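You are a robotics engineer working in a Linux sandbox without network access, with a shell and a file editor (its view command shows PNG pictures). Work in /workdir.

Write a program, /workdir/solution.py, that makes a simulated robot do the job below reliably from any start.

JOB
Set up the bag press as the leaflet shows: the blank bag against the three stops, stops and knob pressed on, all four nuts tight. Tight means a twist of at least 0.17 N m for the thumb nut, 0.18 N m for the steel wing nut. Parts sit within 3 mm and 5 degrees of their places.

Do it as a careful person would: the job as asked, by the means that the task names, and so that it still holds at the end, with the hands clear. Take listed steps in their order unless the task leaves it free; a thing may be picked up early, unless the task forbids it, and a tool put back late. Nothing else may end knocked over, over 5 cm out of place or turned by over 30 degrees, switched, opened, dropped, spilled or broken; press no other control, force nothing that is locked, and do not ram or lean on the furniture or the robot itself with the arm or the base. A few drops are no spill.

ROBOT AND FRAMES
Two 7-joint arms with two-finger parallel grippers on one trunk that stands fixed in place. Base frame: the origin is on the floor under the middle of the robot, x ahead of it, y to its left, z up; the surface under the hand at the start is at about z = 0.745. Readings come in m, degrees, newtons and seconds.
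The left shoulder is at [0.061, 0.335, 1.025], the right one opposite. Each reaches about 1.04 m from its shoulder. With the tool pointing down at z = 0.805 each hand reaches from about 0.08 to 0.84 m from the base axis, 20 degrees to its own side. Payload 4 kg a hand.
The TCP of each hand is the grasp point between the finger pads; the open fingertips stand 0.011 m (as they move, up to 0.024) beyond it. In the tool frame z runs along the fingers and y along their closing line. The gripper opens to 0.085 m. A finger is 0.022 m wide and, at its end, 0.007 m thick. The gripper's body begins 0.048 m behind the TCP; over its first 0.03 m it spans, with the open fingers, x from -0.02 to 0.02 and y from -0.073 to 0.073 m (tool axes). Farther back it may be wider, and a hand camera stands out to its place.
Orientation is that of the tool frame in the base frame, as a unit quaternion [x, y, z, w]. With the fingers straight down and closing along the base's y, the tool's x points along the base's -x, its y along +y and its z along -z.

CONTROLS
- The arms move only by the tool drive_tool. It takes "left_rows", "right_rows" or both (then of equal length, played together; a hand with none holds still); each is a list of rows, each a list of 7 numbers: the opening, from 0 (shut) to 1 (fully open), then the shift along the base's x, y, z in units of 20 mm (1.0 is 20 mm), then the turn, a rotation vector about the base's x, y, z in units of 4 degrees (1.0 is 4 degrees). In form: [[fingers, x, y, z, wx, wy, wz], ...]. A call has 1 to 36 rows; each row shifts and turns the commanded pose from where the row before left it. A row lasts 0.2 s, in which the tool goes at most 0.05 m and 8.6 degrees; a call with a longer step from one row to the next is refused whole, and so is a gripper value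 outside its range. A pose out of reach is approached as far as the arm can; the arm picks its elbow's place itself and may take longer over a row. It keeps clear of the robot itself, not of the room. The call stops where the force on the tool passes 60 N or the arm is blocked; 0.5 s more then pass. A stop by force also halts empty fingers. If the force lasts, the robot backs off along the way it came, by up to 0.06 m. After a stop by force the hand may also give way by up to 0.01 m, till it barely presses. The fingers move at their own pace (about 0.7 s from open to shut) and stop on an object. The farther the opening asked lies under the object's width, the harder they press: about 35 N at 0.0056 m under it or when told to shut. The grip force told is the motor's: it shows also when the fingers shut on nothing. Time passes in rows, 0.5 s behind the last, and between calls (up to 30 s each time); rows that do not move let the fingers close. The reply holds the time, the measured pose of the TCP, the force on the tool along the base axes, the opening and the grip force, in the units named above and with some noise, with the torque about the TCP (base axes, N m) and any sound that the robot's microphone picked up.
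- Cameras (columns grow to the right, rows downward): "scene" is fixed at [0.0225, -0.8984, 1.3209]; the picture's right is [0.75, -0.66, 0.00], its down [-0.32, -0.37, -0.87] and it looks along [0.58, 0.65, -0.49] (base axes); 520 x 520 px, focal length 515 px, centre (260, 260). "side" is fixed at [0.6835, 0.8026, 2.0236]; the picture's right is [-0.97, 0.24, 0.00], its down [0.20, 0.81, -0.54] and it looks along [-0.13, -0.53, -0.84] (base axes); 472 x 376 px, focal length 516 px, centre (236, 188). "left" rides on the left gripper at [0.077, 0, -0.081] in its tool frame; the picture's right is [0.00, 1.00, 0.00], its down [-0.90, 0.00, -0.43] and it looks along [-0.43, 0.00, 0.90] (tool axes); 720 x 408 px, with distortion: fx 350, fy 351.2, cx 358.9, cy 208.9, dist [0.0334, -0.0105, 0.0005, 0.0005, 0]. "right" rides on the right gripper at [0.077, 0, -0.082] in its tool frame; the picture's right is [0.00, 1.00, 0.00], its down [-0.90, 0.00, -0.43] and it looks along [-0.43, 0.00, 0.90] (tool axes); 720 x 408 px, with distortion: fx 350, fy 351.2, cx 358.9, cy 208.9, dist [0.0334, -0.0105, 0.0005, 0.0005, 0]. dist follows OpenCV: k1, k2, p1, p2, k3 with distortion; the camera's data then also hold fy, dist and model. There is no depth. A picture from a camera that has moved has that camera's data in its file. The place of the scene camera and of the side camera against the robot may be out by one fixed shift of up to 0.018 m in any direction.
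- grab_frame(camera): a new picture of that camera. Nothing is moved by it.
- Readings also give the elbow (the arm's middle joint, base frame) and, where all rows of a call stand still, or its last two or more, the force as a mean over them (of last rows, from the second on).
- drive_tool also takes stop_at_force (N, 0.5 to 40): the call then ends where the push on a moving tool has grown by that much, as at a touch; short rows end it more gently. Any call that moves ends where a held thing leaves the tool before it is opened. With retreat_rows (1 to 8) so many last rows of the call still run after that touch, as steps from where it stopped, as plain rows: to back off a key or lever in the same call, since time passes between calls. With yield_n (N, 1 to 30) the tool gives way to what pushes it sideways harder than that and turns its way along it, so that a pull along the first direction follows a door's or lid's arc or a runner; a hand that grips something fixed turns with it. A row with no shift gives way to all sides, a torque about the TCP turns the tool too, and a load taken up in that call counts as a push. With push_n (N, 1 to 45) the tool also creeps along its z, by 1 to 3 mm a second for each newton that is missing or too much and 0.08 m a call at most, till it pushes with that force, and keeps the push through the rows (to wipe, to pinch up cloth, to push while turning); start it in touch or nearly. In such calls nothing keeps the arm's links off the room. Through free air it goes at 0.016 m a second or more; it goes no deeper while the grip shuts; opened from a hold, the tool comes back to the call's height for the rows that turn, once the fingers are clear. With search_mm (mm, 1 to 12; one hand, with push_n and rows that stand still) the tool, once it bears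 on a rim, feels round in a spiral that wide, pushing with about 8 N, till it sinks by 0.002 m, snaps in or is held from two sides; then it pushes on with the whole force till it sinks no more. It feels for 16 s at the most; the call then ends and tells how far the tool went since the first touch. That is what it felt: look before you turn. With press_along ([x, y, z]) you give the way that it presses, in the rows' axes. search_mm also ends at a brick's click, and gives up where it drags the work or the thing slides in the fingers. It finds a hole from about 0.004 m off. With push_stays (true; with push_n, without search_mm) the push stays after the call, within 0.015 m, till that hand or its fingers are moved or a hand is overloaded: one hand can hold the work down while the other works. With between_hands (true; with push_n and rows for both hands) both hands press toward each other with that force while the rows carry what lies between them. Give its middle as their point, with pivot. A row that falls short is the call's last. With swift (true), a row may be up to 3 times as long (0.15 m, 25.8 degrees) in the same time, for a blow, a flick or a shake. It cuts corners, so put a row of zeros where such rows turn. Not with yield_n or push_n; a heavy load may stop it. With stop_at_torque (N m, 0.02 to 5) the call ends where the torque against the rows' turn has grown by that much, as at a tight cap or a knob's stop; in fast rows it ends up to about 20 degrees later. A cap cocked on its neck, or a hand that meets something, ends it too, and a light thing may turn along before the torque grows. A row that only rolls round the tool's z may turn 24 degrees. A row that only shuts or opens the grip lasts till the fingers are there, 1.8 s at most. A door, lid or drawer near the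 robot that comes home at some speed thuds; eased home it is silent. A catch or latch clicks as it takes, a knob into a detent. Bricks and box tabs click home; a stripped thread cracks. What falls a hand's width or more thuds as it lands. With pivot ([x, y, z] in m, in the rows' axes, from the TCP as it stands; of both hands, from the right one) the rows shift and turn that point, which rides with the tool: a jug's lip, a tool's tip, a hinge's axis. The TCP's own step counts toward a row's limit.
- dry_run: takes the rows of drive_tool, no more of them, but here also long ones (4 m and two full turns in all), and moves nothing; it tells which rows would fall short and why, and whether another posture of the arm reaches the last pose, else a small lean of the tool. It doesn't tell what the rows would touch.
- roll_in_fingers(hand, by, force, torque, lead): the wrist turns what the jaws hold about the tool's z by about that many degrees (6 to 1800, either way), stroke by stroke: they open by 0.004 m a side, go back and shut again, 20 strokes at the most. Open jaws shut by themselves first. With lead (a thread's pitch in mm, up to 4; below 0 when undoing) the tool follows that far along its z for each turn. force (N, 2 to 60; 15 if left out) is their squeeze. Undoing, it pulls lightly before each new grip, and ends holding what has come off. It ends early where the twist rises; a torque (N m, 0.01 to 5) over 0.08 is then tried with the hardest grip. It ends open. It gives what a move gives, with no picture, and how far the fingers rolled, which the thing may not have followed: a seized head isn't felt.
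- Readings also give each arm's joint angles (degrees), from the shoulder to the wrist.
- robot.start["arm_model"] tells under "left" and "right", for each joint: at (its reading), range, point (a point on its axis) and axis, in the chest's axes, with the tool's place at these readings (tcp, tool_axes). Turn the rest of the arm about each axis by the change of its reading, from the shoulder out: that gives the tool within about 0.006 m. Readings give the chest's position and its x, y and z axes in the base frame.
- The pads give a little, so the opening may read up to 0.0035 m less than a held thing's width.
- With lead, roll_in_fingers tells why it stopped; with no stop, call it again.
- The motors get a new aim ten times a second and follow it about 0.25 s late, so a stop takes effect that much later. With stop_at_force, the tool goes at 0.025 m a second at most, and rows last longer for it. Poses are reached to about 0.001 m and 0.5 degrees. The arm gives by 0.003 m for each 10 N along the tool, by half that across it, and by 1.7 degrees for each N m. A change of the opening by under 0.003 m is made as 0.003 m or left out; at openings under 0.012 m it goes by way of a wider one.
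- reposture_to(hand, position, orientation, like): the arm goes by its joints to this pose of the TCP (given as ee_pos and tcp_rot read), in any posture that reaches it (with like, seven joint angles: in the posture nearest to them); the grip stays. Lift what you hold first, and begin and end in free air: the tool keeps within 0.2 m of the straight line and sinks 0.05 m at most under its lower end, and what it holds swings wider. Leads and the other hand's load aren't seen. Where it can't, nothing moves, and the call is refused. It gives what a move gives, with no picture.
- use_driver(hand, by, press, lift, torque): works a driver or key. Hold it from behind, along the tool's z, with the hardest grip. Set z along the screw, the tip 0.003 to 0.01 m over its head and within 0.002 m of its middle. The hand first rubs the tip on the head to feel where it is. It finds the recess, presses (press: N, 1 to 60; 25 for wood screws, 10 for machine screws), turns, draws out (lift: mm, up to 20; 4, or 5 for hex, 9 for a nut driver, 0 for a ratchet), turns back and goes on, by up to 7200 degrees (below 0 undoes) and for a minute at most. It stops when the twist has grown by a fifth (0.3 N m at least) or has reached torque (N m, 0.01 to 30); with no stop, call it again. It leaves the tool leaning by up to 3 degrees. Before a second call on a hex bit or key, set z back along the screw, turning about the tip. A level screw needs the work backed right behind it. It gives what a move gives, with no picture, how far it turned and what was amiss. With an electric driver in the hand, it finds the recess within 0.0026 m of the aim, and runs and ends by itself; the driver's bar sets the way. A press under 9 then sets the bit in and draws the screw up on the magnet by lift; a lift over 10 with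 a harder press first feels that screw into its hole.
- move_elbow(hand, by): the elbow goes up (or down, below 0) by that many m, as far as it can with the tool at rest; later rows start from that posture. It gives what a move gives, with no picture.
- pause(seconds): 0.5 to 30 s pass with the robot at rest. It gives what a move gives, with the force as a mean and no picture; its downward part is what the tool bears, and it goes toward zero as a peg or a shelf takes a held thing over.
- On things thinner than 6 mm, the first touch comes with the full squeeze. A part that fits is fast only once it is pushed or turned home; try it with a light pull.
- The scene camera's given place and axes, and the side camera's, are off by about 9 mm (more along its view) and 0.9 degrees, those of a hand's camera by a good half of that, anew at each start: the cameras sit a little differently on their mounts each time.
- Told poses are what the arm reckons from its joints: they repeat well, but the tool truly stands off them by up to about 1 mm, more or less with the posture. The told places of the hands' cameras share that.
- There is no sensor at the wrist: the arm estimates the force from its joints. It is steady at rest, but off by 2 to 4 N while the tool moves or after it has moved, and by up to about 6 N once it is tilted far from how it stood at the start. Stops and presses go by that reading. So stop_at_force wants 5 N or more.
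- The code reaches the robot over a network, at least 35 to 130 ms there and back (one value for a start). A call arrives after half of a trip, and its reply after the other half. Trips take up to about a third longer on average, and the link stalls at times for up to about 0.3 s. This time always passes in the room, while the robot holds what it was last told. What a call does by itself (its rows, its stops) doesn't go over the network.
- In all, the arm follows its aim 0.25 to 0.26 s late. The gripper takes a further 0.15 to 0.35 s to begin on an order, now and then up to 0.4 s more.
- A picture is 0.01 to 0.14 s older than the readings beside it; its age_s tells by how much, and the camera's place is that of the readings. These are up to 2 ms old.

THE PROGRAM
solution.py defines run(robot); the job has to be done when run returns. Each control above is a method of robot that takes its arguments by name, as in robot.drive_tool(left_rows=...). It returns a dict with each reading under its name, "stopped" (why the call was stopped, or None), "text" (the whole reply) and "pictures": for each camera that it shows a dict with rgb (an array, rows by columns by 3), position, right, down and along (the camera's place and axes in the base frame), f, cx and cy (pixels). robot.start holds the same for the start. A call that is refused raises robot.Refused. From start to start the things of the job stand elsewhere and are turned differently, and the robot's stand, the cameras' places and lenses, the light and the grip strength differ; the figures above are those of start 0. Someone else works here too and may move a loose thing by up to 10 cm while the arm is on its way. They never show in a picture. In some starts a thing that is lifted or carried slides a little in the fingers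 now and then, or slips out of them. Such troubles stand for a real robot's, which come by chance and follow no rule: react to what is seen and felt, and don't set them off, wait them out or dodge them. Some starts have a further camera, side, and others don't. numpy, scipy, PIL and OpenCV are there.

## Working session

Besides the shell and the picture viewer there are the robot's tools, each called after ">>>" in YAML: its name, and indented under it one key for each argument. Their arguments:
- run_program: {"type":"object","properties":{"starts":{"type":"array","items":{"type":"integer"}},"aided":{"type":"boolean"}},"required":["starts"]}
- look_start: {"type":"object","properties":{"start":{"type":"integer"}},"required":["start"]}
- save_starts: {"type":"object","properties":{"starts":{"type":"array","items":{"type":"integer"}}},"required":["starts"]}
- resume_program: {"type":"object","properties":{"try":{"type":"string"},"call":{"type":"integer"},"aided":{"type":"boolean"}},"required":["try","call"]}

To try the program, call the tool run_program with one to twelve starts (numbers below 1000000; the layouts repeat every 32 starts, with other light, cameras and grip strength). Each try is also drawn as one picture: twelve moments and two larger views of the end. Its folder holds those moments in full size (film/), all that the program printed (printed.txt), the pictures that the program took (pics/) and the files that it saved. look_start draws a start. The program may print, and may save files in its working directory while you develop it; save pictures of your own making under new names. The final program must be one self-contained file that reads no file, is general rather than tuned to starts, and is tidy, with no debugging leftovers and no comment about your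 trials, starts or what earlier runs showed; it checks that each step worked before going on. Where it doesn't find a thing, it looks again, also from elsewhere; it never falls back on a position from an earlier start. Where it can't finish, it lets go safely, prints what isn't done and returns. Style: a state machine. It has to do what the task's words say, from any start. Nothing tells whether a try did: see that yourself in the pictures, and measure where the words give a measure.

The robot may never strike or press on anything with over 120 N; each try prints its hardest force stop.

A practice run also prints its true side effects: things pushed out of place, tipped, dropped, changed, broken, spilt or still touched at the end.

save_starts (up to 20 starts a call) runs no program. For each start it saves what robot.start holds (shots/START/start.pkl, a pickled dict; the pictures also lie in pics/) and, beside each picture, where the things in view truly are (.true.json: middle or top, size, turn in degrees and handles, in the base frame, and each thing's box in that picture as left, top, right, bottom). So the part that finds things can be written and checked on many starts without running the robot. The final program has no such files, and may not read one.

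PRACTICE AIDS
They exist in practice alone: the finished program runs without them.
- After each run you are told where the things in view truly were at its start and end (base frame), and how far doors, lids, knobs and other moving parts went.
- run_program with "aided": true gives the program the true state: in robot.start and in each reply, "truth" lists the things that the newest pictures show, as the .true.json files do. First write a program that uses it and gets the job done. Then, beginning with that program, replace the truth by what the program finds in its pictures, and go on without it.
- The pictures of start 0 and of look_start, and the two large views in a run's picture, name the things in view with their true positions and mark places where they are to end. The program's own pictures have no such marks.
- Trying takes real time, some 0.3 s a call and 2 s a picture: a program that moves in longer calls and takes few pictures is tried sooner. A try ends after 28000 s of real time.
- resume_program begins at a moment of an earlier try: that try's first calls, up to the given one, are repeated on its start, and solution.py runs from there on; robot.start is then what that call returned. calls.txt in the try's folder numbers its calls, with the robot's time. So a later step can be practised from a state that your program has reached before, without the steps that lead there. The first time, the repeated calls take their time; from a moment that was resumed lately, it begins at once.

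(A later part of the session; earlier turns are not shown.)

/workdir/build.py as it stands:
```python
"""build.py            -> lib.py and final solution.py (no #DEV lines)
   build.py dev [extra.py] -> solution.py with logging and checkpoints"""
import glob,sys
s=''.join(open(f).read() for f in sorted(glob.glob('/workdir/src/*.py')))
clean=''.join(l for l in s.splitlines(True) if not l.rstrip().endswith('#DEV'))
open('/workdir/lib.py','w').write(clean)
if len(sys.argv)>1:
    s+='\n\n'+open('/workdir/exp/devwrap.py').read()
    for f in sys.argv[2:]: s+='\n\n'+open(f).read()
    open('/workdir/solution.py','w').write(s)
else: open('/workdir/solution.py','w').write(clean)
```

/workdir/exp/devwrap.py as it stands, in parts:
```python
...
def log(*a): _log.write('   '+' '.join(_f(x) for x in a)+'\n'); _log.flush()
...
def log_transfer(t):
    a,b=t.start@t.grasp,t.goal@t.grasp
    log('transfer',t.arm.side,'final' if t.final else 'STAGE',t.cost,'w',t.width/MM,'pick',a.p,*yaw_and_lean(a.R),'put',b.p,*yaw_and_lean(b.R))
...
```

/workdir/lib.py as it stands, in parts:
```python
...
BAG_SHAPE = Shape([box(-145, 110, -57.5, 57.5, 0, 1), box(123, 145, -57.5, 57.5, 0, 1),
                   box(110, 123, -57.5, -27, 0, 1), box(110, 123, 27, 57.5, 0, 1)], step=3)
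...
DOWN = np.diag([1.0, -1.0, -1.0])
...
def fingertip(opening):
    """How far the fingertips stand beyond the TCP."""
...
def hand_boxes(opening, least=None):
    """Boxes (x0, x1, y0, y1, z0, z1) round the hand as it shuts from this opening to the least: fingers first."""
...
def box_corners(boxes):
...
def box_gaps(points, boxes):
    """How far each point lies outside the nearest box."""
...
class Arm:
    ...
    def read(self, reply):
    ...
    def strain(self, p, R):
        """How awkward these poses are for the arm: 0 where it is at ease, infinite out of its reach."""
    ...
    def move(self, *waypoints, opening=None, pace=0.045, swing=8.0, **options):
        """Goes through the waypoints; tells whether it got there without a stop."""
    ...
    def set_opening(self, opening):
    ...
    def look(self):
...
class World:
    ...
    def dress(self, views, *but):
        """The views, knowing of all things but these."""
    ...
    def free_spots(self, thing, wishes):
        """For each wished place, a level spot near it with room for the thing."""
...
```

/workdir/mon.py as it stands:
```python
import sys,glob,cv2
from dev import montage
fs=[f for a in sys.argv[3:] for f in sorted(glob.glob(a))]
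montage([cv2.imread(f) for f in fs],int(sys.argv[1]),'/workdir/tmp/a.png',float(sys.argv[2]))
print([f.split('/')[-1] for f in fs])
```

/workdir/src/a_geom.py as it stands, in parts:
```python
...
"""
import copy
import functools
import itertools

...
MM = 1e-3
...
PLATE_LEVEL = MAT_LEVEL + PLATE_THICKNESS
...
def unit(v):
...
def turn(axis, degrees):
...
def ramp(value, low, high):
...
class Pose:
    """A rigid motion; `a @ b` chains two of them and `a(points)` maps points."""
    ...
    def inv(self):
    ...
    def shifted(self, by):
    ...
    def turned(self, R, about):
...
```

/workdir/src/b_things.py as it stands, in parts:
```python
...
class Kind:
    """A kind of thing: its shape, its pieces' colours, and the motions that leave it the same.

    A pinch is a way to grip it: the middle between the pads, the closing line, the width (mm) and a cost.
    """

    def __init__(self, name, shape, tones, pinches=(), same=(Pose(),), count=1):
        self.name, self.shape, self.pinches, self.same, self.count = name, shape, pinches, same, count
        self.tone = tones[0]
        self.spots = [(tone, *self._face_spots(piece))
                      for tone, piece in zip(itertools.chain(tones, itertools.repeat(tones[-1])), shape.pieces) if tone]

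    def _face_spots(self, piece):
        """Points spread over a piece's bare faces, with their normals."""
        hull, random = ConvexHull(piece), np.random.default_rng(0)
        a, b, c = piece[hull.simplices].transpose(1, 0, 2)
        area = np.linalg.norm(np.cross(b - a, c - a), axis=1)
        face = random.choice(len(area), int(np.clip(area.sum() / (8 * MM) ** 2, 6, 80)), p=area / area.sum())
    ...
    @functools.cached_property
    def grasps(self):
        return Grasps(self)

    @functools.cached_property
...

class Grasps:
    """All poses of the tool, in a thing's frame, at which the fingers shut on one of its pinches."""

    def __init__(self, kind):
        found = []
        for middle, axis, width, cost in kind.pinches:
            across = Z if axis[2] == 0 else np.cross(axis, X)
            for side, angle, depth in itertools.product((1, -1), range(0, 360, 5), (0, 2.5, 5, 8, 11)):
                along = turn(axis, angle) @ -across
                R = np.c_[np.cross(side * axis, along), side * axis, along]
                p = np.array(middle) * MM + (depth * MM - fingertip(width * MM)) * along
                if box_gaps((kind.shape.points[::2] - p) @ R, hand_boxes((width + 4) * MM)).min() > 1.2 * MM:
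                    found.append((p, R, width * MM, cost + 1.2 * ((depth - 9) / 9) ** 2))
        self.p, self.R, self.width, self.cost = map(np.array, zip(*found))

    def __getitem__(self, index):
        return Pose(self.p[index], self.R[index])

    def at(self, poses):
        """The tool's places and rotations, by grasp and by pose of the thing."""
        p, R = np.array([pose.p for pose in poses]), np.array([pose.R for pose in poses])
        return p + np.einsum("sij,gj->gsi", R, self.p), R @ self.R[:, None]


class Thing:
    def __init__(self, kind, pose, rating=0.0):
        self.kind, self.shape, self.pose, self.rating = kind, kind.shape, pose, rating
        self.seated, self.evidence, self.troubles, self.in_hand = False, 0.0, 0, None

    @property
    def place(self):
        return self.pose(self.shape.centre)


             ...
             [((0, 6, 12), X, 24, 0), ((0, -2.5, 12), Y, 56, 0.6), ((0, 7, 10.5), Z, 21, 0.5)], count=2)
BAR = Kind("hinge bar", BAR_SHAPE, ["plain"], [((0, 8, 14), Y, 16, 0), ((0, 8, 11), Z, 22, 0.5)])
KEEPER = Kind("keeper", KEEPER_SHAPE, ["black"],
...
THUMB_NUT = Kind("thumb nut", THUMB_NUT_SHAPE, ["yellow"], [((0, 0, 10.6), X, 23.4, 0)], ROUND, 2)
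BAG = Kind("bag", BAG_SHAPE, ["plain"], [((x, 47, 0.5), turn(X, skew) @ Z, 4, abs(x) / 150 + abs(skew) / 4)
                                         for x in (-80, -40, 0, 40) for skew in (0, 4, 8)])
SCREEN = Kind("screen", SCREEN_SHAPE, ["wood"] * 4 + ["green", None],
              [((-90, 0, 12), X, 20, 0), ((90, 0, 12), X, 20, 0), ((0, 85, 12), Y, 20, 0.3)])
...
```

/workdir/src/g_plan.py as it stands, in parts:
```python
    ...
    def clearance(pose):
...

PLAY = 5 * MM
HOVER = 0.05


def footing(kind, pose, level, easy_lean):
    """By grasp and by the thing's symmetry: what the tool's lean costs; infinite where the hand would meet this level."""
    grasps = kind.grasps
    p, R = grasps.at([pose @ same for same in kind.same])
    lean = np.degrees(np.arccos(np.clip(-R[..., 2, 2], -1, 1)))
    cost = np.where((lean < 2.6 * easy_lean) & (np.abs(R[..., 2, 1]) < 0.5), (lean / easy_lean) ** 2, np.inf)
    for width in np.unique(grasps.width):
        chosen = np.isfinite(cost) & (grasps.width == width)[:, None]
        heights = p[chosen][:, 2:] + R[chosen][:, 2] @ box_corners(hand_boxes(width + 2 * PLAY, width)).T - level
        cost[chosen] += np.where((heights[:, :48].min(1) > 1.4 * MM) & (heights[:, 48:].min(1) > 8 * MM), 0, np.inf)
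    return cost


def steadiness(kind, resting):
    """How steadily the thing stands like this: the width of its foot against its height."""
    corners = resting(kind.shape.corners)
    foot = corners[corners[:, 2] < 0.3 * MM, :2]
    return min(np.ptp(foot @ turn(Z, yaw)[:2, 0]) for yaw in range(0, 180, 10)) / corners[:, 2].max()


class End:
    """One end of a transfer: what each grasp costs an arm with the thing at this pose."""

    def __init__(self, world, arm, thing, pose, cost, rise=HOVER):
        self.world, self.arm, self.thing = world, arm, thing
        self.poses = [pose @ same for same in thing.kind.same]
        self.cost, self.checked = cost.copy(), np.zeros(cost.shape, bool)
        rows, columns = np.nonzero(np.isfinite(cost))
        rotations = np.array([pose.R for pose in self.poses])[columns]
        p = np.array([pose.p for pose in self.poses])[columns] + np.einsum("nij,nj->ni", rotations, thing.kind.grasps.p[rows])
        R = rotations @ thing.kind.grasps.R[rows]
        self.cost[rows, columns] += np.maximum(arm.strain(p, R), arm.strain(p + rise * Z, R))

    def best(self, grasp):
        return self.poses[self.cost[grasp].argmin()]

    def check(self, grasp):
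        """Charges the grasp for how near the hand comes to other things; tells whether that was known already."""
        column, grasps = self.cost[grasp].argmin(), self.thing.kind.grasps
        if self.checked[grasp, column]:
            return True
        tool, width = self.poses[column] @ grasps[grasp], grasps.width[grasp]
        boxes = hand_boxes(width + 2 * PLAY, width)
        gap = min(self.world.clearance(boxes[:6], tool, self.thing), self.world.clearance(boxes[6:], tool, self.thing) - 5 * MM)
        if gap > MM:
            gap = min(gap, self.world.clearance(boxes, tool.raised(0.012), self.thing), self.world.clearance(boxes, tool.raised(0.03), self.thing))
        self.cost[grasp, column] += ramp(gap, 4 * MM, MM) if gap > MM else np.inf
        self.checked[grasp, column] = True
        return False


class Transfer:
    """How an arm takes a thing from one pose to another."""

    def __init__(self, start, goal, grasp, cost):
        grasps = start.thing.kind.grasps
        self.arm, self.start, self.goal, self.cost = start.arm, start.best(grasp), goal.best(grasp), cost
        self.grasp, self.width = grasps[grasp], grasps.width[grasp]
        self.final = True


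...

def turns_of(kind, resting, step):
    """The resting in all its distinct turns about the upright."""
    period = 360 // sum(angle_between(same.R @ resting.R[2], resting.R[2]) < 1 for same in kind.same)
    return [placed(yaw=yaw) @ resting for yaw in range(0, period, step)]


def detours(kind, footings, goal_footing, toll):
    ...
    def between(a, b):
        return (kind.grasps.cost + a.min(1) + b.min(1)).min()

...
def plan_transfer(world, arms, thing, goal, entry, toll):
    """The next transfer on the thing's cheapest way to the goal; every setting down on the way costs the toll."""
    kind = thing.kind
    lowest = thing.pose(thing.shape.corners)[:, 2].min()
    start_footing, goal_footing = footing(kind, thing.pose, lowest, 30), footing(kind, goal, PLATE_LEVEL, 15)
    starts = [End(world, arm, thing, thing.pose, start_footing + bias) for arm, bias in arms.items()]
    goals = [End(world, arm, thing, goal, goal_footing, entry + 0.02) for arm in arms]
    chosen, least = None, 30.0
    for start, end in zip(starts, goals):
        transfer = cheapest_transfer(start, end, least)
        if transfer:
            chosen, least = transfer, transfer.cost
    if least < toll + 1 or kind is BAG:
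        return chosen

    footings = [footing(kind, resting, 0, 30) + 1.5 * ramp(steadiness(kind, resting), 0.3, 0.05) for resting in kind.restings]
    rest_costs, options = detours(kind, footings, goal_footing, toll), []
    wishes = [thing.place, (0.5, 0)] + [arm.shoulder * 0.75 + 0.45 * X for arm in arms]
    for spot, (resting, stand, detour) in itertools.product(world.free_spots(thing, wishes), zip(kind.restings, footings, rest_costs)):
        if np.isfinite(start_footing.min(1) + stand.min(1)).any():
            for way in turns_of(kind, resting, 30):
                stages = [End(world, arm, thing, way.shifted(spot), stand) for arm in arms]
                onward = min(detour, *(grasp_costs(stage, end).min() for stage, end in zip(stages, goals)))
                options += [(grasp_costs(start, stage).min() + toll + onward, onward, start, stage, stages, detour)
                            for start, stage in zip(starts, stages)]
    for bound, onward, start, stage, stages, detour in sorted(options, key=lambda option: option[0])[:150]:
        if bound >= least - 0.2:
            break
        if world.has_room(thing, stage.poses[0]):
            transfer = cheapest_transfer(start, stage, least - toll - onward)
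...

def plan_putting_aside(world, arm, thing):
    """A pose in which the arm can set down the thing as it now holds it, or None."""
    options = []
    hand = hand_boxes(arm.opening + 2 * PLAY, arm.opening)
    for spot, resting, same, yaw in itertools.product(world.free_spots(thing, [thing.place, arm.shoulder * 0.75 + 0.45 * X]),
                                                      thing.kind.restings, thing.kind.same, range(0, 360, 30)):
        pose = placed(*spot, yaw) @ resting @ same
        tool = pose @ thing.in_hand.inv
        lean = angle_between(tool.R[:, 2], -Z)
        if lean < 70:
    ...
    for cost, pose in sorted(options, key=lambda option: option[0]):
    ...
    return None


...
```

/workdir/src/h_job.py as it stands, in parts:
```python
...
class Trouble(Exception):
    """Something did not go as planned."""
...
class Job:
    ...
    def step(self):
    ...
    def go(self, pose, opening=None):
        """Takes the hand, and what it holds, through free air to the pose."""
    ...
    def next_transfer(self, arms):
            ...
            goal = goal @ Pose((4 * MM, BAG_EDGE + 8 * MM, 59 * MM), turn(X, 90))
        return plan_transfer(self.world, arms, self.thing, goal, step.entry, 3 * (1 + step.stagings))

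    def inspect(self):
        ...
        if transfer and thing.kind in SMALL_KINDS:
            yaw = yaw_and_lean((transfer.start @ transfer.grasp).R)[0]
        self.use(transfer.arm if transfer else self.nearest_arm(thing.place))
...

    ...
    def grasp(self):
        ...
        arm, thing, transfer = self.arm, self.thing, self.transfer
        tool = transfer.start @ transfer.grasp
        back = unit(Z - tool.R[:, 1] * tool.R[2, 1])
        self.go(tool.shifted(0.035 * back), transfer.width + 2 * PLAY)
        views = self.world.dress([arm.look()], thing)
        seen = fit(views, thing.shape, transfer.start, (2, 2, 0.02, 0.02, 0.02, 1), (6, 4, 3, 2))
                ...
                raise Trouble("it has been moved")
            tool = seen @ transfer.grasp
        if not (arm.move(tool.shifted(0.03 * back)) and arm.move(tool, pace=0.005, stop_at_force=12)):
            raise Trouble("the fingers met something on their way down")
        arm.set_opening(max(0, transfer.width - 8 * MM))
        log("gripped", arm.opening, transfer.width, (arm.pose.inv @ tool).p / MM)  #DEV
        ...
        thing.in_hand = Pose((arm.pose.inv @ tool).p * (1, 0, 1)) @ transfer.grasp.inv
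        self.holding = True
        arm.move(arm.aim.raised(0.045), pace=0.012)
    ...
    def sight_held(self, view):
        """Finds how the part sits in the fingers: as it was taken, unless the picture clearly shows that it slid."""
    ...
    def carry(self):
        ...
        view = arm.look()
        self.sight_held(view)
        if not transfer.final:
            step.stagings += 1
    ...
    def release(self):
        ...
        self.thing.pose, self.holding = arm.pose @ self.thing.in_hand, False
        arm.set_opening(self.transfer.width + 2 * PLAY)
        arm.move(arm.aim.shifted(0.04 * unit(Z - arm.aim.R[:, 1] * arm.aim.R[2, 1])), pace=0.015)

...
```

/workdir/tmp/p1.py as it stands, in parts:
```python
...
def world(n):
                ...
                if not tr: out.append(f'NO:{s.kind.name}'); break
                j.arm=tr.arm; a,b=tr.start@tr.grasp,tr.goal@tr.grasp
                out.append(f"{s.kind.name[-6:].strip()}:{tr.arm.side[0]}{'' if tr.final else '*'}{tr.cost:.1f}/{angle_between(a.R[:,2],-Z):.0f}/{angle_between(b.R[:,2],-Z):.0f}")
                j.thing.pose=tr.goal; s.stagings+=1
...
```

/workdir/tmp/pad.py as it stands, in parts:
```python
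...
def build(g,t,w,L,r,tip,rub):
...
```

```bash
cd /workdir && cat > tmp/ed.py <<'E'
def sub(f,a,b,n=1):
    f='/workdir/src/'+f; s=open(f).read(); assert s.count(a)==n,(f,a,s.count(a)); open(f,'w').write(s.replace(a,b))
def between(f,a,b,new):
    f='/workdir/src/'+f; s=open(f).read(); assert s.count(a)==1,(f,a,s.count(a)); i=s.index(a); j=s.index(b,i+1) if b else len(s); open(f,'w').write(s[:i]+new+s[j:])
E
cd tmp && python3 - <<'E'
from ed import *
sub('b_things.py','''    A pinch is a way to grip it: the middle between the pads, the closing line, the width (mm) and a cost.
    """

    def __init__(self, name, shape, tones, pinches=(), same=(Pose(),), count=1):
        self.name, self.shape, self.pinches, self.same, self.count = name, shape, pinches, same, count
''','''    A pinch is a way to grip it: the middle between the pads, the closing line, the width (mm) and a cost.
    The fingers may take it askew by one of its skews; it then swings square to them as it is lifted.
    """

    def __init__(self, name, shape, tones, pinches=(), same=(Pose(),), count=1, skews=(0,)):
        self.name, self.shape, self.pinches, self.same, self.count, self.skews = name, shape, pinches, same, count, skews
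''')
between('b_things.py','class Grasps:','class Thing:','''class Grasps:
    """All poses of the tool, in a thing's frame, at which the fingers hold one of its pinches, or else take it."""

    def __init__(self, kind, taking):
        found = []
        for middle, axis, width, cost in kind.pinches:
            across, middle = Z if axis[2] == 0 else np.cross(axis, X), np.array(middle) * MM
            for side, angle, depth in itertools.product((1, -1), range(0, 360, 5), (0, 2.5, 5, 8, 11)):
                along = turn(axis, angle) @ -across
                tool = Pose(middle + (depth * MM - fingertip(width * MM)) * along, np.c_[np.cross(side * axis, along), side * axis, along])
                if box_gaps(tool.inv(kind.shape.points[::2]), hand_boxes((width + 4) * MM)).min() > 1.2 * MM:
                    for skew in kind.skews:
                        pose = tool.turned(turn(tool.R[:, 0], skew * taking), middle)
                        found.append((pose.p, pose.R, (width + abs(skew * taking) / 3) * MM, cost + 1.2 * ((depth - 9) / 9) ** 2 + abs(skew) / 6))
        self.p, self.R, self.width, self.cost = map(np.array, zip(*found))

    def __getitem__(self, index):
        return Pose(self.p[index], self.R[index])

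    def at(self, poses):
        """The tool's places and rotations, by grasp and by pose of the thing."""
        p, R = np.array([pose.p for pose in poses]), np.array([pose.R for pose in poses])
        return p + np.einsum("sij,gj->gsi", R, self.p), R @ self.R[:, None]


''')
sub('b_things.py','''    def grasps(self):
        return Grasps(self)
''','''    def holds(self):
        return Grasps(self, False)

    @functools.cached_property
    def takes(self):
        return Grasps(self, True) if any(self.skews) else self.holds
''')
sub('b_things.py','''[((0, 8, 14), Y, 16, 0), ((0, 8, 11), Z, 22, 0.5)])''','''[((0, 8, 14), Y, 16, 0), ((0, 8, 11), Z, 22, 0.5)], skews=(0, -6, 6, -12, 12, -16, 16))''')
between('b_things.py','BAG = Kind(','SCREEN = Kind(','''BAG = Kind("bag", BAG_SHAPE, ["plain"], [((x, 47, 0.5), Z, 4, abs(x) / 150) for x in (-80, -40, 0, 40)], skews=(0, -4, 4, -8, 8))
''')
between('g_plan.py','PLAY = 5 * MM','def steadiness','''PLAY = 5 * MM
HOVER = 0.05
# Ways to open the fingers round a thing, the roomiest first: play on each side, shift along the closing line, and a cost.
GAPES = [(PLAY, 0, 0), (3 * MM, 0, 0.7), (3.5 * MM, 2 * MM, 1.5), (3.5 * MM, -2 * MM, 1.5)]


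def footing(kind, grasps, pose, level, easy_lean):
    """By grasp and by the thing's symmetry: what the tool's lean costs; infinite where the hand would meet this level."""
    p, R = grasps.at([pose @ same for same in kind.same])
    lean = np.degrees(np.arccos(np.clip(-R[..., 2, 2], -1, 1)))
    cost = np.where((lean < 2.6 * easy_lean) & (np.abs(R[..., 2, 1]) < 0.5), (lean / easy_lean) ** 2, np.inf)
    for width in np.unique(grasps.width):
        chosen = np.isfinite(cost) & (grasps.width == width)[:, None]
        heights = p[chosen][:, 2:] + R[chosen][:, 2] @ box_corners(hand_boxes(width + 2 * PLAY, width)).T - level
        cost[chosen] += np.where((heights[:, :48].min(1) > 1.4 * MM) & (heights[:, 48:].min(1) > 8 * MM), 0, np.inf)
    return cost


def way_out(tool):
    """The direction nearest to upward in which the fingers can leave what lies between them."""
    return unit(Z - tool.R[:, 1] * tool.R[2, 1])


def roomiest_gape(world, tool, width, *but):
    """How the fingers can open at this pose and leave it: (play, shift, cost), with an infinite cost if they cannot."""
    for play, shift, cost in GAPES:
        boxes, pose = hand_boxes(width + 2 * play, width), tool.shifted(shift * tool.R[:, 1])
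        body = world.clearance(boxes[6:], pose, *but) - 4 * MM
        if body < -2 * MM:
            break
        gap = min(body, world.clearance(boxes[:6], pose, *but))
        if gap > 0.7 * MM:
            gap = min(gap, *(world.clearance(boxes, pose.shifted(rise * way_out(pose)), *but) for rise in (0.012, 0.03)))
        if gap > 0.7 * MM:
            return play, shift, cost + ramp(gap, 4 * MM, MM)
    return 0.0, 0.0, np.inf


''')
between('g_plan.py','class End:','def turns_of','''class End:
    """One end of a transfer: what each grasp costs an arm with the thing at this pose."""

    def __init__(self, world, arm, thing, grasps, pose, cost, rise=HOVER):
        self.world, self.arm, self.thing, self.grasps = world, arm, thing, grasps
        self.poses = [pose @ same for same in thing.kind.same]
        self.cost, self.gapes = cost.copy(), {}
        rows, columns = np.nonzero(np.isfinite(cost))
        rotations = np.array([pose.R for pose in self.poses])[columns]
        p = np.array([pose.p for pose in self.poses])[columns] + np.einsum("nij,nj->ni", rotations, grasps.p[rows])
        R = rotations @ grasps.R[rows]
        self.cost[rows, columns] += np.maximum(arm.strain(p, R), arm.strain(p + rise * Z, R))

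    def best(self, grasp):
        """The thing's pose that suits the grasp best, with the fingers' play and shift there."""
        column = self.cost[grasp].argmin()
        return self.poses[column], *self.gapes[grasp, column]

    def check(self, grasp):
        """Charges the grasp for how near the hand comes to other things; tells whether that was known already."""
        column = self.cost[grasp].argmin()
        if (grasp, column) in self.gapes:
            return True
        tool = self.poses[column] @ self.grasps[grasp]
        *self.gapes[grasp, column], cost = roomiest_gape(self.world, tool, self.grasps.width[grasp], self.thing)
        self.cost[grasp, column] += cost
        return False


@dataclasses.dataclass
class Transfer:
    """How an arm takes a thing from one pose to another; `take` and `hold` are the tool's poses in the thing's frame."""
    arm: Arm
    start: Pose
    goal: Pose
    take: Pose
    hold: Pose
    width: float
    first_opening: float
    last_opening: float
    cost: float
    final: bool = True
    rough: bool = False


def grasp_costs(start, goal):
    return start.grasps.cost + start.cost.min(1) + goal.cost.min(1)


def cheapest_transfer(start, goal, limit=np.inf):
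    """The cheapest transfer between two ends of one arm, or None if there is none under the limit."""
    while True:
        total = grasp_costs(start, goal)
        grasp = total.argmin()
        if total[grasp] >= limit:
            return None
        if start.check(grasp) and goal.check(grasp):
            (first, play, shift), (last, last_play, last_shift) = start.best(grasp), goal.best(grasp)
            width = goal.grasps.width[grasp]
            return Transfer(start.arm, first, last, start.grasps[grasp] @ Pose(shift * Y), goal.grasps[grasp], width,
                            start.grasps.width[grasp] + 2 * play, width + 2 * (last_play - abs(last_shift)), total[grasp])


''')
sub('g_plan.py','kind.grasps.cost + a.min(1)','kind.holds.cost + a.min(1)')
sub('g_plan.py','''    lowest = thing.pose(thing.shape.corners)[:, 2].min()
    start_footing, goal_footing = footing(kind, thing.pose, lowest, 30), footing(kind, goal, PLATE_LEVEL, 15)
    starts = [End(world, arm, thing, thing.pose, start_footing + bias) for arm, bias in arms.items()]
    goals = [End(world, arm, thing, goal, goal_footing, entry + 0.02) for arm in arms]
''','''    start_footing = footing(kind, kind.takes, thing.pose, thing.pose(thing.shape.corners)[:, 2].min(), 30)
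    goal_footing = footing(kind, kind.holds, goal, PLATE_LEVEL, 15)
    starts = [End(world, arm, thing, kind.takes, thing.pose, start_footing + bias) for arm, bias in arms.items()]
    goals = [End(world, arm, thing, kind.holds, goal, goal_footing, entry + 0.02) for arm in arms]
''')
sub('g_plan.py','[footing(kind, resting, 0, 30) +','[footing(kind, kind.holds, resting, 0, 30) +')
sub('g_plan.py','End(world, arm, thing, way.shifted(spot), stand)','End(world, arm, thing, kind.holds, way.shifted(spot), stand)')
sub('g_plan.py','''def plan_putting_aside(''','''def rough_grips(thing):
    """All level closing lines across the thing, whatever its faces: (cost, the tool's pose, the width)."""
    points = thing.pose(thing.shape.points)
    low, high = points[:, 2].min(), points[:, 2].max()
    for yaw, lean, share, ahead in itertools.product(range(0, 360, 15), range(-45, 46, 15), (0.15, 0.35, 0.6), (-12, -6, 0, 6, 12)):
        R = turn(Z, yaw) @ turn(Y, lean) @ DOWN
        tips = np.r_[(thing.place + ahead * MM * turn(Z, yaw)[:, 0])[:2], low + share * (high - low) + 6 * MM * abs(R[2, 0])]
        local = (points - tips) @ R
        across = local[(np.abs(local[:, 0]) < 11 * MM) & (local[:, 2] < -MM), 1]
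        if len(across) > 5 and np.ptp(across) < 0.07:
            width = np.ptp(across)
            tool = Pose(tips + R @ (0, across.min() + width / 2, -fingertip(width)), R)
            yield abs(ahead) / 6 + 3 * share + abs(lean) / 30 + width / 0.02, tool, width


def plan_rough_transfer(world, arms, thing):
    """For a thing that no proper grasp reaches: a transfer that carries it, as it lies, to a freer spot; or None."""
    options = [(cost + bias + arm.strain(np.array([tool.p, tool.p + HOVER * Z]), np.array([tool.R] * 2)).max(), arm, tool, width)
               for cost, tool, width in rough_grips(thing) for arm, bias in arms.items()]
    foot = np.r_[thing.place[:2], thing.pose(thing.shape.corners)[:, 2].min()]
    spots = {arm: world.free_spots(thing, [arm.shoulder * 0.75 + 0.45 * X])[0] for arm in arms}
    for cost, arm, tool, width in sorted((option for option in options if option[0] < np.inf), key=lambda option: option[0]):
        if box_gaps(tool.inv(thing.pose(thing.shape.points)), hand_boxes(width + 2 * PLAY)).min() > 2 * MM:
            play, shift, extra = roomiest_gape(world, tool, width, thing)
            for yaw in (0, 45, -45, 90, -90) * bool(extra < np.inf):
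                goal, hold = thing.pose.turned(turn(Z, yaw), foot).shifted(spots[arm] - foot), thing.pose.inv @ tool
                put = goal @ hold
                if arm.strain(put.p, put.R) < 2 and roomiest_gape(world, put, width, thing)[0] == PLAY:
                    return Transfer(arm, thing.pose, goal, hold @ Pose(shift * Y), hold, width, width + 2 * play, width + 2 * PLAY,
                                    cost + extra, False, True)
    return None


def plan_putting_aside(''')
sub('a_geom.py','import copy\n','import copy\nimport dataclasses\n')
sub('h_job.py','''        return plan_transfer(self.world, arms, self.thing, goal, step.entry, 3 * (1 + step.stagings))''','''        return (plan_transfer(self.world, arms, self.thing, goal, step.entry, 3 * (1 + step.stagings))
                or plan_rough_transfer(self.world, arms, self.thing))''')
sub('h_job.py','transfer.start @ transfer.grasp).R)[0]','transfer.start @ transfer.take).R)[0]')
between('h_job.py','        tool = transfer.start @ transfer.grasp\n','        views = self.world.dress([arm.look()]','''        tool = transfer.start @ transfer.take
        back = way_out(tool)
        self.go(tool.shifted(0.035 * back), transfer.first_opening)
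''')
sub('h_job.py','''            tool = seen @ transfer.grasp
''','''            tool = seen @ transfer.take
''')
between('h_job.py','        arm.set_opening(max(0, transfer.width - 8 * MM))','        self.holding = True','''        arm.set_opening(0 if transfer.rough else max(0, transfer.width - 8 * MM))
        log("gripped", arm.opening, transfer.width, (arm.pose.inv @ tool).p / MM)  #DEV
        if transfer.rough:
            transfer.width = max(arm.opening, 8 * MM)
        if abs(arm.opening - transfer.width + MM) > 3.5 * MM:
            raise Trouble("the fingers did not shut on it")
        thing.in_hand = Pose((arm.pose.inv @ tool).p * (1, 0, 1)) @ transfer.hold.inv
''')
sub('h_job.py','''        self.sight_held(view)
        if not''','''        if not transfer.rough:
            self.sight_held(view)
        if not''')
sub('h_job.py','''        arm.set_opening(self.transfer.width + 2 * PLAY)
        arm.move(arm.aim.shifted(0.04 * unit(Z - arm.aim.R[:, 1] * arm.aim.R[2, 1])), pace=0.015)''','''        arm.set_opening(self.transfer.last_opening)
        arm.move(arm.aim.shifted(0.04 * way_out(arm.aim)), pace=0.015)''')
E
cd ..; sed -i 's/t.start@t.grasp,t.goal@t.grasp/t.start@t.take,t.goal@t.hold/; s/'"'final' if t.final else 'STAGE'"'/'"'final' if t.final else 'ROUGH' if t.rough else 'STAGE'"'/' exp/devwrap.py; sed -i "s/tr.start@tr.grasp,tr.goal@tr.grasp/tr.start@tr.take,tr.goal@tr.hold/; s/'' if tr.final else '\*'/'' if tr.final else '!' if tr.rough else '*'/" tmp/p1.py; python3 build.py; (./py tmp/p1.py 64 74 > tmp/o1.txt 2>&1 & ./py tmp/p1.py 87 94 > tmp/o2.txt 2>&1; wait; cat tmp/o1.txt tmp/o2.txt)
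```

```text
64 [ 0.597 -0.03 ] 3s stop:l1.0/2/0 pl0 stop:r0.9/1/0 pr0 stop:r0.6/0/0 pr0 rest:r0.3/0/0 (none) block:r*0.2/1/0 block:l0.7/5/5 block:r*4.3/30/30 block:r0.4/0/0 ge bar:l6.4/19/10 keeper:r*3.6/10/10 keeper:l1.8/5/5 keeper:r1.7/4/5 mb nut:l1.2/10/10 sl0,140 mb nut:r0.5/1/0 sr0,320 bag:l0.9/1/0 screen:l0.5/0/0 jaw:r4.8/20/5 jaw:r1.5/12/0 ng nut:r1.8/10/10 sr4,320 ng nut:r!2.1/0/0 ng nut:r*4.1/7/25 ng nut:r*7.5/35/55 ng nut:r0.8/5/5 sr0,320 knob:r0.0/2/0 pr0 ueegee:r*6.7/39/50 ueegee:l8.2/71/20
74 [0.545 0.02 ] 2s stop:l0.7/1/0 pl0 stop:l0.4/4/5 pl0 stop:r0.5/1/0 pr0 rest:r0.2/0/0 rest:r0.2/0/0 block:r2.3/15/15 block:r0.8/5/5 ge bar:l0.4/0/0 keeper:r*3.6/5/5 keeper:l1.5/0/0 keeper:r2.2/3/5 mb nut:l0.5/0/0 sl0,140 mb nut:r0.5/2/0 sr0,320 bag:l0.3/3/0 screen:l0.2/0/0 jaw:r4.5/19/5 jaw:r1.9/8/5 ng nut:r1.2/5/5 sr4,320 ng nut:r*7.5/30/60 ng nut:r0.6/0/0 sr0,320 knob:r0.0/1/0 pr0 ueegee:r0.0/1/0
87 [ 0.646 -0.13 ] 3s stop:r0.5/1/0 pr0 stop:r0.3/0/0 pr0 stop:r0.4/1/0 pr0 rest:r0.4/6/5 rest:r3.6/15/15 block:r2.5/14/15 NO:hinge block ge bar:r8.9/29/25 keeper:r6.3/15/15 keeper:r3.8/1/0 mb nut:r1.9/14/15 sr-16,80 mb nut:r0.4/2/5 sr0,320 bag:l2.9/12/5 screen:l0.4/5/5 jaw:r3.3/19/5 jaw:r1.8/18/5 ng nut:r*7.9/35/55 ng nut:r1.2/10/10 sr8,320 ng nut:r*8.6/34/60 ng nut:r0.8/5/5 sr0,320 knob:r0.0/3/0 pr0 ueegee:r2.9/15/15
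94 [ 0.447 -0.08 ] 1s stop:l1.0/4/5 pl0 stop:l1.2/10/10 pl0 stop:l1.2/9/10 pl0 rest:r0.4/0/0 rest:r0.7/16/5 block:r0.6/1/0 block:r0.9/0/0 ge bar:r4.5/16/0 keeper:r2.1/0/0 keeper:r1.3/1/0 mb nut:r0.4/5/5 sr0,140 mb nut:r0.5/6/5 sr0,320 bag:l0.3/4/0 screen:l0.2/0/0 jaw:r2.0/3/10 jaw:r1.7/3/10 ng nut:r*8.2/26/65 ng nut:r0.6/0/0 sr0,320 ng nut:r*7.8/35/55 ng nut:l0.9/0/0 sl0,320 knob:r0.4/0/0 pr0 ueegee:r0.0/0/0
```

```bash
cd /workdir
echo '{"troubles":4}' > tmp/conf.json; python3 build.py dev
```

```text
(no output)
```

>>> run_program:
  starts: [74,85,94]

```text
start 74: the program ran to its end; ended at 540 s after 277 calls; force stops 0; side effects: none; picture: runs/019_start74/film.png
truly, at the start (base frame, m): screen rest middle [0.433, -0.257, 0.765], turned 160.0 degrees; screen rest middle [0.562, -0.27, 0.765], turned -14.0 degrees; hinge block middle [0.778, -0.308, 0.764], turned 24.0 degrees; hinge block middle [0.625, -0.3, 0.764], turned -135.0 degrees; hinge bar middle [0.54, 0.224, 0.776], turned -176.0 degrees; hinge keeper middle [0.677, -0.155, 0.758], turned 95.0 degrees; hinge keeper middle [0.374, -0.341, 0.758], turned 95.0 degrees; flat paper bag middle [0.704, 0.34, 0.815], turned -90.0 degrees; small printing screen middle [0.461, 0.377, 0.768], turned -10.0 degrees; clamp jaw middle [0.529, -0.332, 0.759], turned -90.0 degrees; clamp jaw middle [0.529, -0.394, 0.759], turned -90.0 degrees; small squeegee middle [0.665, -0.443, 0.787], turned 58.0 degrees; register stop middle [0.379, -0.175, 0.763], turned 24.0 degrees; register stop middle [0.386, -0.283, 0.763], turned -31.0 degrees; register stop middle [0.427, -0.327, 0.763], turned 32.0 degrees; thumb nut middle [0.457, -0.201, 0.762], turned -111.0 degrees
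truly, at the end (base frame, m): screen rest middle [0.451, 0.103, 0.783], turned -90.0 degrees; screen rest middle [0.45, -0.062, 0.783], turned -89.0 degrees; hinge block middle [0.665, -0.098, 0.782], turned -90.0 degrees; hinge block middle [0.666, 0.138, 0.782], turned -90.0 degrees; hinge bar middle [0.64, 0.02, 0.794], turned -90.0 degrees; hinge keeper middle [0.677, -0.155, 0.758], turned 95.0 degrees; hinge keeper middle [0.374, -0.341, 0.758], turned 95.0 degrees; flat paper bag middle [0.704, 0.34, 0.815], turned -90.0 degrees; small printing screen middle [0.461, 0.377, 0.768], turned -10.0 degrees; clamp jaw middle [0.529, -0.332, 0.759], turned -90.0 degrees; clamp jaw middle [0.529, -0.394, 0.759], turned -90.0 degrees; small squeegee middle [0.665, -0.443, 0.787], turned 58.0 degrees; register stop middle [0.477, -0.101, 0.781], turned 126.0 degrees; register stop middle [0.547, 0.155, 0.781], turned 68.0 degrees; register stop middle [0.478, 0.143, 0.781], turned 70.0 degrees; thumb nut middle [0.457, -0.201, 0.762], turned -111.0 degrees
stop: the arm found no way
hinge bar: it does not sit at its place
hinge bar: it does not sit at its place
left 13 t 540 real 572 calls 277

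start 85: the program ran to its end; ended at 4388 s after 1372 calls; force stops 0; side effects: none; picture: runs/019_start85/film.png
truly, at the start (base frame, m): screen rest middle [0.385, -0.6, 0.765], turned -120.0 degrees; screen rest middle [0.457, -0.432, 0.765], turned -8.0 degrees; hinge block middle [0.56, -0.345, 0.764], turned -90.0 degrees; hinge block middle [0.503, -0.343, 0.764], turned -5.0 degrees; hinge bar middle [0.573, 0.278, 0.776], turned 90.0 degrees; hinge keeper middle [0.612, -0.588, 0.758], turned 63.0 degrees; hinge keeper middle [0.651, -0.531, 0.758], turned -85.0 degrees; flat paper bag middle [0.654, 0.19, 0.815], turned -90.0 degrees; small printing screen middle [0.414, 0.214, 0.768], turned -107.0 degrees; clamp jaw middle [0.479, -0.482, 0.759], turned -90.0 degrees; clamp jaw middle [0.479, -0.544, 0.759], turned -90.0 degrees; small squeegee middle [0.729, -0.465, 0.787], turned 31.0 degrees; register stop middle [0.339, -0.341, 0.763], turned 107.0 degrees; register stop middle [0.34, -0.394, 0.763], turned -154.0 degrees; register stop middle [0.323, -0.458, 0.763], turned 113.0 degrees; thumb nut middle [0.378, -0.325, 0.762], turned -96.0 degrees
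truly, at the end (base frame, m): screen rest middle [0.385, -0.6, 0.765], turned -120.0 degrees; screen rest middle [0.457, -0.432, 0.765], turned -8.0 degrees; hinge block middle [0.56, -0.345, 0.764], turned -90.0 degrees; hinge block middle [0.503, -0.343, 0.764], turned -5.0 degrees; hinge bar middle [0.573, 0.278, 0.776], turned 90.0 degrees; hinge keeper middle [0.612, -0.588, 0.758], turned 63.0 degrees; hinge keeper middle [0.651, -0.531, 0.758], turned -85.0 degrees; flat paper bag middle [0.654, 0.19, 0.815], turned -90.0 degrees; small printing screen middle [0.414, 0.214, 0.768], turned -107.0 degrees; clamp jaw middle [0.479, -0.482, 0.759], turned -90.0 degrees; clamp jaw middle [0.479, -0.544, 0.759], turned -90.0 degrees; small squeegee middle [0.729, -0.465, 0.787], turned 31.0 degrees; register stop middle [0.497, 0.005, 0.781], turned 150.0 degrees; register stop middle [0.571, -0.166, 0.781], turned -64.0 degrees; register stop middle [0.496, -0.195, 0.781], turned -147.0 degrees; thumb nut middle [0.378, -0.325, 0.762], turned -96.0 degrees
stop: it does not sit at its place
stop: the fingers met something on their way down
stop: the fingers met something on their way down
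left 19 t 4388 real 8746 calls 1372

start 94: the program ran to its end; ended at 483 s after 255 calls; force stops 1, the hardest at 61 N; side effects: none; picture: runs/019_start94/film.png
truly, at the start (base frame, m): screen rest middle [0.483, -0.562, 0.762], turned 95.0 degrees; screen rest middle [0.424, -0.377, 0.765], turned 4.0 degrees; hinge block middle [0.51, -0.295, 0.764], turned -90.0 degrees; hinge block middle [0.666, -0.432, 0.764], turned 7.0 degrees; hinge bar middle [0.538, 0.232, 0.776], turned -90.0 degrees; hinge keeper middle [0.54, -0.351, 0.758], turned -7.0 degrees; hinge keeper middle [0.572, -0.504, 0.758], turned -38.0 degrees; flat paper bag middle [0.604, 0.24, 0.815], turned -90.0 degrees; small printing screen middle [0.374, 0.217, 0.768], turned -151.0 degrees; clamp jaw middle [0.429, -0.432, 0.759], turned -90.0 degrees; clamp jaw middle [0.429, -0.494, 0.759], turned -90.0 degrees; small squeegee middle [0.597, -0.39, 0.789], turned -90.0 degrees; register stop middle [0.272, -0.324, 0.763], turned -168.0 degrees; register stop middle [0.31, -0.357, 0.763], turned -90.0 degrees; register stop middle [0.277, -0.379, 0.763], turned -62.0 degrees; thumb nut middle [0.367, -0.295, 0.762], turned -90.0 degrees
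truly, at the end (base frame, m): screen rest middle [0.351, -0.163, 0.783], turned -90.0 degrees; screen rest middle [0.351, 0.003, 0.783], turned -90.0 degrees; hinge block middle [0.565, 0.038, 0.782], turned -90.0 degrees; hinge block middle [0.565, -0.199, 0.782], turned -89.0 degrees; hinge bar middle [0.54, -0.082, 0.794], turned -90.0 degrees; hinge keeper middle [0.54, -0.351, 0.758], turned -7.0 degrees; hinge keeper middle [0.572, -0.504, 0.758], turned -38.0 degrees; flat paper bag middle [0.604, 0.24, 0.815], turned -90.0 degrees; small printing screen middle [0.374, 0.217, 0.768], turned -151.0 degrees; clamp jaw middle [0.429, -0.432, 0.759], turned -90.0 degrees; clamp jaw middle [0.429, -0.494, 0.759], turned -90.0 degrees; small squeegee middle [0.597, -0.39, 0.789], turned -90.0 degrees; register stop middle [0.447, 0.055, 0.781], turned -22.0 degrees; register stop middle [0.378, 0.042, 0.781], turned -55.0 degrees; register stop middle [0.378, -0.202, 0.781], turned -53.0 degrees; thumb nut middle [0.367, -0.295, 0.762], turned -90.0 degrees
hinge bar: it does not sit at its place
hinge bar: it does not sit at its place
hinge bar: it does not sit at its place
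left 13 t 483 real 524 calls 255
```

```bash
cd /workdir; cut -c1-200 runs/019_start85/log.txt | sed -n 1,125p | grep -v "^plan \|^fasten"; cut -c1-40 runs/019_start85/log.txt | tail -6
```

```text
find_plate stop #0 t0 v1 
   reposture_to None
   reposture_to None
survey stop #4 t16 v1 
   move_elbow 0.017
      plate's pins [-6.5 18.1 20.0] -90.1 0 0
      leaflet's easel [28.1 279.7 120.8] -90.2 0.738 0
      bag's stand [-315.0 158.7 -7.5] -90.0 0 0
      bag [-315.2 156.9 45.3] -90.0 91.4 0.898
      screen [-343.7 -81.8 -4.1] -107.4 0.205 0.795
      squeegee [334.4 233.5 14.4] -148.8 1.353 0.842
      holder [309.8 150.2 -9.1] -90.3 0.85 0.923
      hinge bar [-408.3 76.7 3.5] 90.0 0.818 0.986
      jaw [351.9 -17.0 -13.4] -89.4 12.8 1.219
      jaw [413.6 -17.2 -12.8] -90.2 12.2 1.209
      thumb nut [194.6 -118.3 -10.8] 1.671 0.362 1.22
      thumb nut [265.8 -94.7 -11.1] 5.1 0.758 1.104
      keeper [458.2 116.4 -14.8] 62.7 1.394 1.202
      keeper [400.9 154.4 -13.4] -84.8 0.109 1.224
      rest [469.6 -110.5 -6.0] -120.3 0.339 1.128
      rest [301.7 -39.2 -8.1] -8.4 0.277 1.109
      stop [327.9 -173.5 -10.2] -5.8 0.472 1.066
      hinge block [214.4 63.6 -8.1] -90.2 0.304 1.249
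      stop [210.7 -157.4 -10.1] 2.1 1.664 1.081
      stop [263.7 -156.7 -10.5] 4.6 0.097 1.029
      hinge block [212.5 6.5 -8.4] -4.9 0.83 1.214
      knob [405.1 -194.8 -14.7] 2.7 5.6 1.121
      wing nut [411.8 -79.1 -8.0] 90.0 1.336 1.102
      wing nut [337.7 -79.1 -7.6] 89.7 1.523 1.042
   plate [0.497 -0.13 0.772] -90.1 hunches ((0 white [236.1 39.5]))
choose stop #38 t81 v1 right
inspect stop #38 t81 v1 right
   inspect stop (stop [0.288 0.532 1.022] [0.339 -0.34 0.754] 5.1 0 1.002)
   transfer right final 0.376 w 17.8 pick [0.341 -0.34 0.783] -24.9 [2.1 4.5 -0] put [0.5 0.006 0.801] 29.9 [-2.5 4.3 0]
grasp stop #42 t117 v2 right
   pregrasp [0.272 -0.659 -0] [0 0 0.005] (55.6 77.9) 0.687
   gripped 0.018 0.018 [-0.796 1.013 -1.112]
carry stop #48 t126 v3 right
   held ([0.354 0.003 0] [-0 0.001 0]) ([0.035 -0.006 1.139] [-0 -6.8 -0]) (0.421 0.634)
   base [-2.2 -0.029 0.001] pins [-1.376 -0.026 0.001] (16.7 60.6)
seat stop #50 t129 v5 right
   seat [1.066 0.803 -1.184] [0.065 0.233 -0.243] None
press stop #55 t152 v5 right
   touch [-0.64 0.084 1.471] [0.4 0.1 1.5] stopped in row 10 (right hand): the force on the tool changed by as much as was asked; the commanded pose now lies on the row's line, as far along as the too
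   HEARD heard: snap
   pressed [-0.34 0.284 0.071] [-7.7 -4.3 24.3] None : [210.0, -230.0] / chest position: [-0.0004, -0.0001, 1.0248] / chest axes: [[1.0, 0.0, 0.0006], [0.0, 1.0, 0.0001], [-0.0006, -0.0001, 1.0]] / he
   pressed [-0.04 0.484 -0.129] [-14.2 -10.1 48.1] None e tool's z of: [210.0, -230.0] / chest position: [-0.001, -0.0001, 1.0247] / chest axes: [[1.0, 0.0, 0.0011], [0.0, 1.0, 0.0003], [-0.0011, -0.0
   touch [-0.14 -0.116 0.371] [-1.9 -1.4 1.9] stopped in row 3 (right hand): the force on the tool changed by as much as was asked; the commanded pose now lies on the row's line, as far along as the t
check stop #62 t162 v5 right
   base [-0.635 -0.238 0] pins [-0.635 -0.238 0] (0 0)
   check [-1.668 1.219 -3.5] [0.167 0.065 1.961] 1.118 0.754
choose stop #66 t164 v7 right
inspect stop #66 t164 v7 right
   inspect stop (stop [0.524 0.533 1.388] [0.34 -0.393 0.754] 10.0 0 0.968)
   transfer right final 0.376 w 17.8 pick [0.341 -0.394 0.783] -50.0 [3.8 3.2 -0] put [0.43 -0.007 0.801] 29.9 [-2.5 4.3 0]
grasp stop #70 t169 v8 right
   pregrasp [0.599 -0.181 -0] [0 0 -0.016] (53.2 77.9) 0.657
   gripped 0.018 0.018 [0.127 0.721 -1.493]
carry stop #76 t178 v9 right
   held ([0.665 0.003 0] [-0 0.001 0]) ([-1.824 0.007 3.7] [-0 5.0 0]) (0.398 0.673)
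   base [-1.029 0.512 -0.001] pins [-1.513 0.878 -0.001] (35.9 60.6)
seat stop #78 t182 v11 right
   seat [4.6 1.774 -2.2] [-0.654 0.425 0.097] stopped in row 2 (right hand): sank
press stop #83 t192 v11 right
   touch [1.062 0.386 -0.129] [0.7 -2.7 0.9] stopped in row 11 (right hand): the force on the tool changed by as much as was asked; the commanded pose now lies on the row's line, as far along as the t
   pressed [1.162 0.186 -0.629] [-2.4 -5.1 26.8] None  tool's z of: [210.0, -240.0] / chest position: [-0.0004, -0.0002, 1.0248] / chest axes: [[1.0, 0.0, 0.0005], [0.0, 1.0, 0.0001], [-0.0005, -0.000
   pressed [0.362 1.686 -0.629] [-7.1 -11.0 51.4] None the tool's z of: [210.0, -240.0] / chest position: [-0.001, -0.0003, 1.0248] / chest axes: [[1.0, 0.0, 0.001], [0.0, 1.0, 0.0002], [-0.001, -0.00
   touch [2.1 0.986 -0.129] [-1.5 -0.9 2.2] stopped in row 3 (right hand): the force on the tool changed by as much as was asked; the commanded pose now lies on the row's line, as far along as the too
check stop #90 t202 v11 right
   base [-1.316 0.549 -0.002] pins [-1.316 0.549 -0.002] (0 0)
   check [3.8 3.9 -0.661] [-0.23 -0.19 0.081] 0.292 0.148
   TROUBLE it does not sit at its place
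recover stop #94 t205 v13 right
choose stop #94 t205 v13 right
inspect stop #94 t205 v13 right
   inspect stop (stop [1.377 0.41 1.11] [0.324 -0.457 0.754] -8.4 0 1.14)
   transfer right STAGE 0.293 w 17.8 pick [0.325 -0.459 0.783] -68.4 [4.6 1.839 -0] put [0.497 -0.197 0.801] -60.0 [4.3 2.5 -0]
grasp stop #98 t239 v14 right
   pregrasp [0.06 -0.223 -0] [0 0 -0.01] (55.1 77.9) 0.681
   gripped 0.018 0.018 [-0.066 0.595 0.134]
carry stop #104 t276 v15 right
   held ([0.751 -0.001 0] [0 -0.001 0]) ([-1.8 -0.002 3.7] [0 7.0 -0]) (0.374 0.667)
set_down stop #106 t278 v16 right
   set down [0.626 0.327 -0.78] None
choose stop #110 t283 v16 right
inspect stop #110 t283 v16 right
   inspect stop (stop [0.6 -0.127 0.793] [0.497 -0.195 0.772] -155.4 0 1.221)
   transfer right STAGE 0.237 w 17.8 pick [0.497 -0.195 0.801] -65.4 [-0 0 0] put [0.496 -0.196 0.801] 90.0 [0 -0 0]
grasp stop #114 t318 v17 right
   pregrasp [1.083 -0.855 -0] [0 -0 0.011] (62.7 77.9) 0.774
   gripped 0.018 0.018 [0.096 0.348 -0.447]
carry stop #120 t357 v18 right
   move_elbow 0.025
   held ([0.305 0 0] [-0 0.001 0]) ([-1.004 -0.021 2.3] [-0 -1.639 -0]) (0.417 0.715)
set_down stop #123 t363 v19 right
   set down [0.365 -0.17 -1.969] None
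choose stop #127 t367 v19 right
inspect stop #127 t367 v19 right
   inspect stop (stop [0.463 1.778 1.968] [0.497 -0.194 0.772] -1.696 0 1.167)
   transfer right STAGE 0.237 w 17.8 pick [0.497 -0.194 0.801] -61.7 [0 -0 0] put [0.496 -0.196 0.801] 90.0 [0 -0 0]
grasp stop #131 t401 v20 right
   pregrasp [0.418 -0.347 -0] [0 0 0.01] (63.2 77.9) 0.781
   gripped 0.018 0.018 [-0.398 0.215 -0.246]
carry stop #137 t439 v21 right
   held ([0.508 0.001 0] [-0 0 0]) ([-1.004 0.003 2.4] [-0 -0.847 -0]) (0.427 0.706)
set_down stop #139 t443 v22 right
   set down [0.189 0.933 -0.872] None
choose stop #143 t448 v22 right
inspect stop #143 t448 v22 right
   inspect stop (stop [0.422 1.746 0.871] [0.497 -0.193 0.772] 0.14 0 1.245)
   transfer right STAGE 0.237 w 17.8 pick [0.497 -0.193 0.801] -59.9 [-0 -0 0] put [0.496 -0.196 0.801] 90.0 [0 -0 0]
grasp stop #147 t483 v23 right
   pregrasp [0.232 -0.117 -0] [0 -0 0.016] (64.0 77.9) 0.791
   gripped 0.018 0.018 [1.494 1.128 -1.045]
carry stop #153 t520 v24 right
   held ([0.137 0.002 0] [-0 -0.002 -0]) ([-1.251 -0.016 2.4] [-0 -1.338 -0]) (0.456 0.723)
set_down stop #155 t525 v25 right
   inspect stop (stop [-0.613 1.474 0.1]
plan stop #1369 t4384 v178 right
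   transfer right ROUGH 1.826 w 18.5 pic
grasp stop #1369 t4384 v178 right
   pregrasp [-0.462 -0.087 -0] [0 -0 0.1
   TROUBLE the fingers met something on 
```

```bash
cd /workdir && ./py mon.py 5 0.8 'runs/019_start85/v00[1-9]*' 'runs/019_start85/v01[0-5]*'; grep -n "go failed\|TROUBLE\|STOPPED" runs/019_start74/log.txt runs/019_start94/log.txt | cut -c1-330
```

```text
['v001_inspect.jpg', 'v002_pregrasp.jpg', 'v003_held.jpg', 'v004_pins.jpg', 'v005_pins.jpg', 'v006_check.jpg', 'v007_inspect.jpg', 'v008_pregrasp.jpg', 'v009_held.jpg', 'v010_pins.jpg', 'v011_pins.jpg', 'v012_check.jpg', 'v013_inspect.jpg', 'v014_pregrasp.jpg', 'v015_held.jpg']
runs/019_start74/log.txt:42:   go failed False None [0.047 0.027 0.001]
runs/019_start74/log.txt:44:   go failed False None [0.129 0.493 -0.287]
runs/019_start74/log.txt:46:   go failed False None [0.13 0.493 -0.288]
runs/019_start74/log.txt:48:   TROUBLE the arm found no way
runs/019_start74/log.txt:179:   go failed False None [-0.035 -0.001 -0.044]
runs/019_start74/log.txt:206:   go failed True None [-0.009 0.011 0.105]
runs/019_start74/log.txt:208:   go failed True None [-0.009 0.011 0.105]
runs/019_start74/log.txt:212:   TROUBLE it does not sit at its place
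runs/019_start74/log.txt:220:   TROUBLE it does not sit at its place
runs/019_start74/log.txt:228:   TROUBLE it does not sit at its place
runs/019_start94/log.txt:73:   STOPPED stopped in row 6 (left hand): the force on the tool passed its limit at 61 N (the readings are from after the stop)
runs/019_start94/log.txt:186:   TROUBLE it does not sit at its place
runs/019_start94/log.txt:194:   TROUBLE it does not sit at its place
runs/019_start94/log.txt:202:   TROUBLE it does not sit at its place
runs/019_start94/log.txt:210:   TROUBLE it does not sit at its place
```

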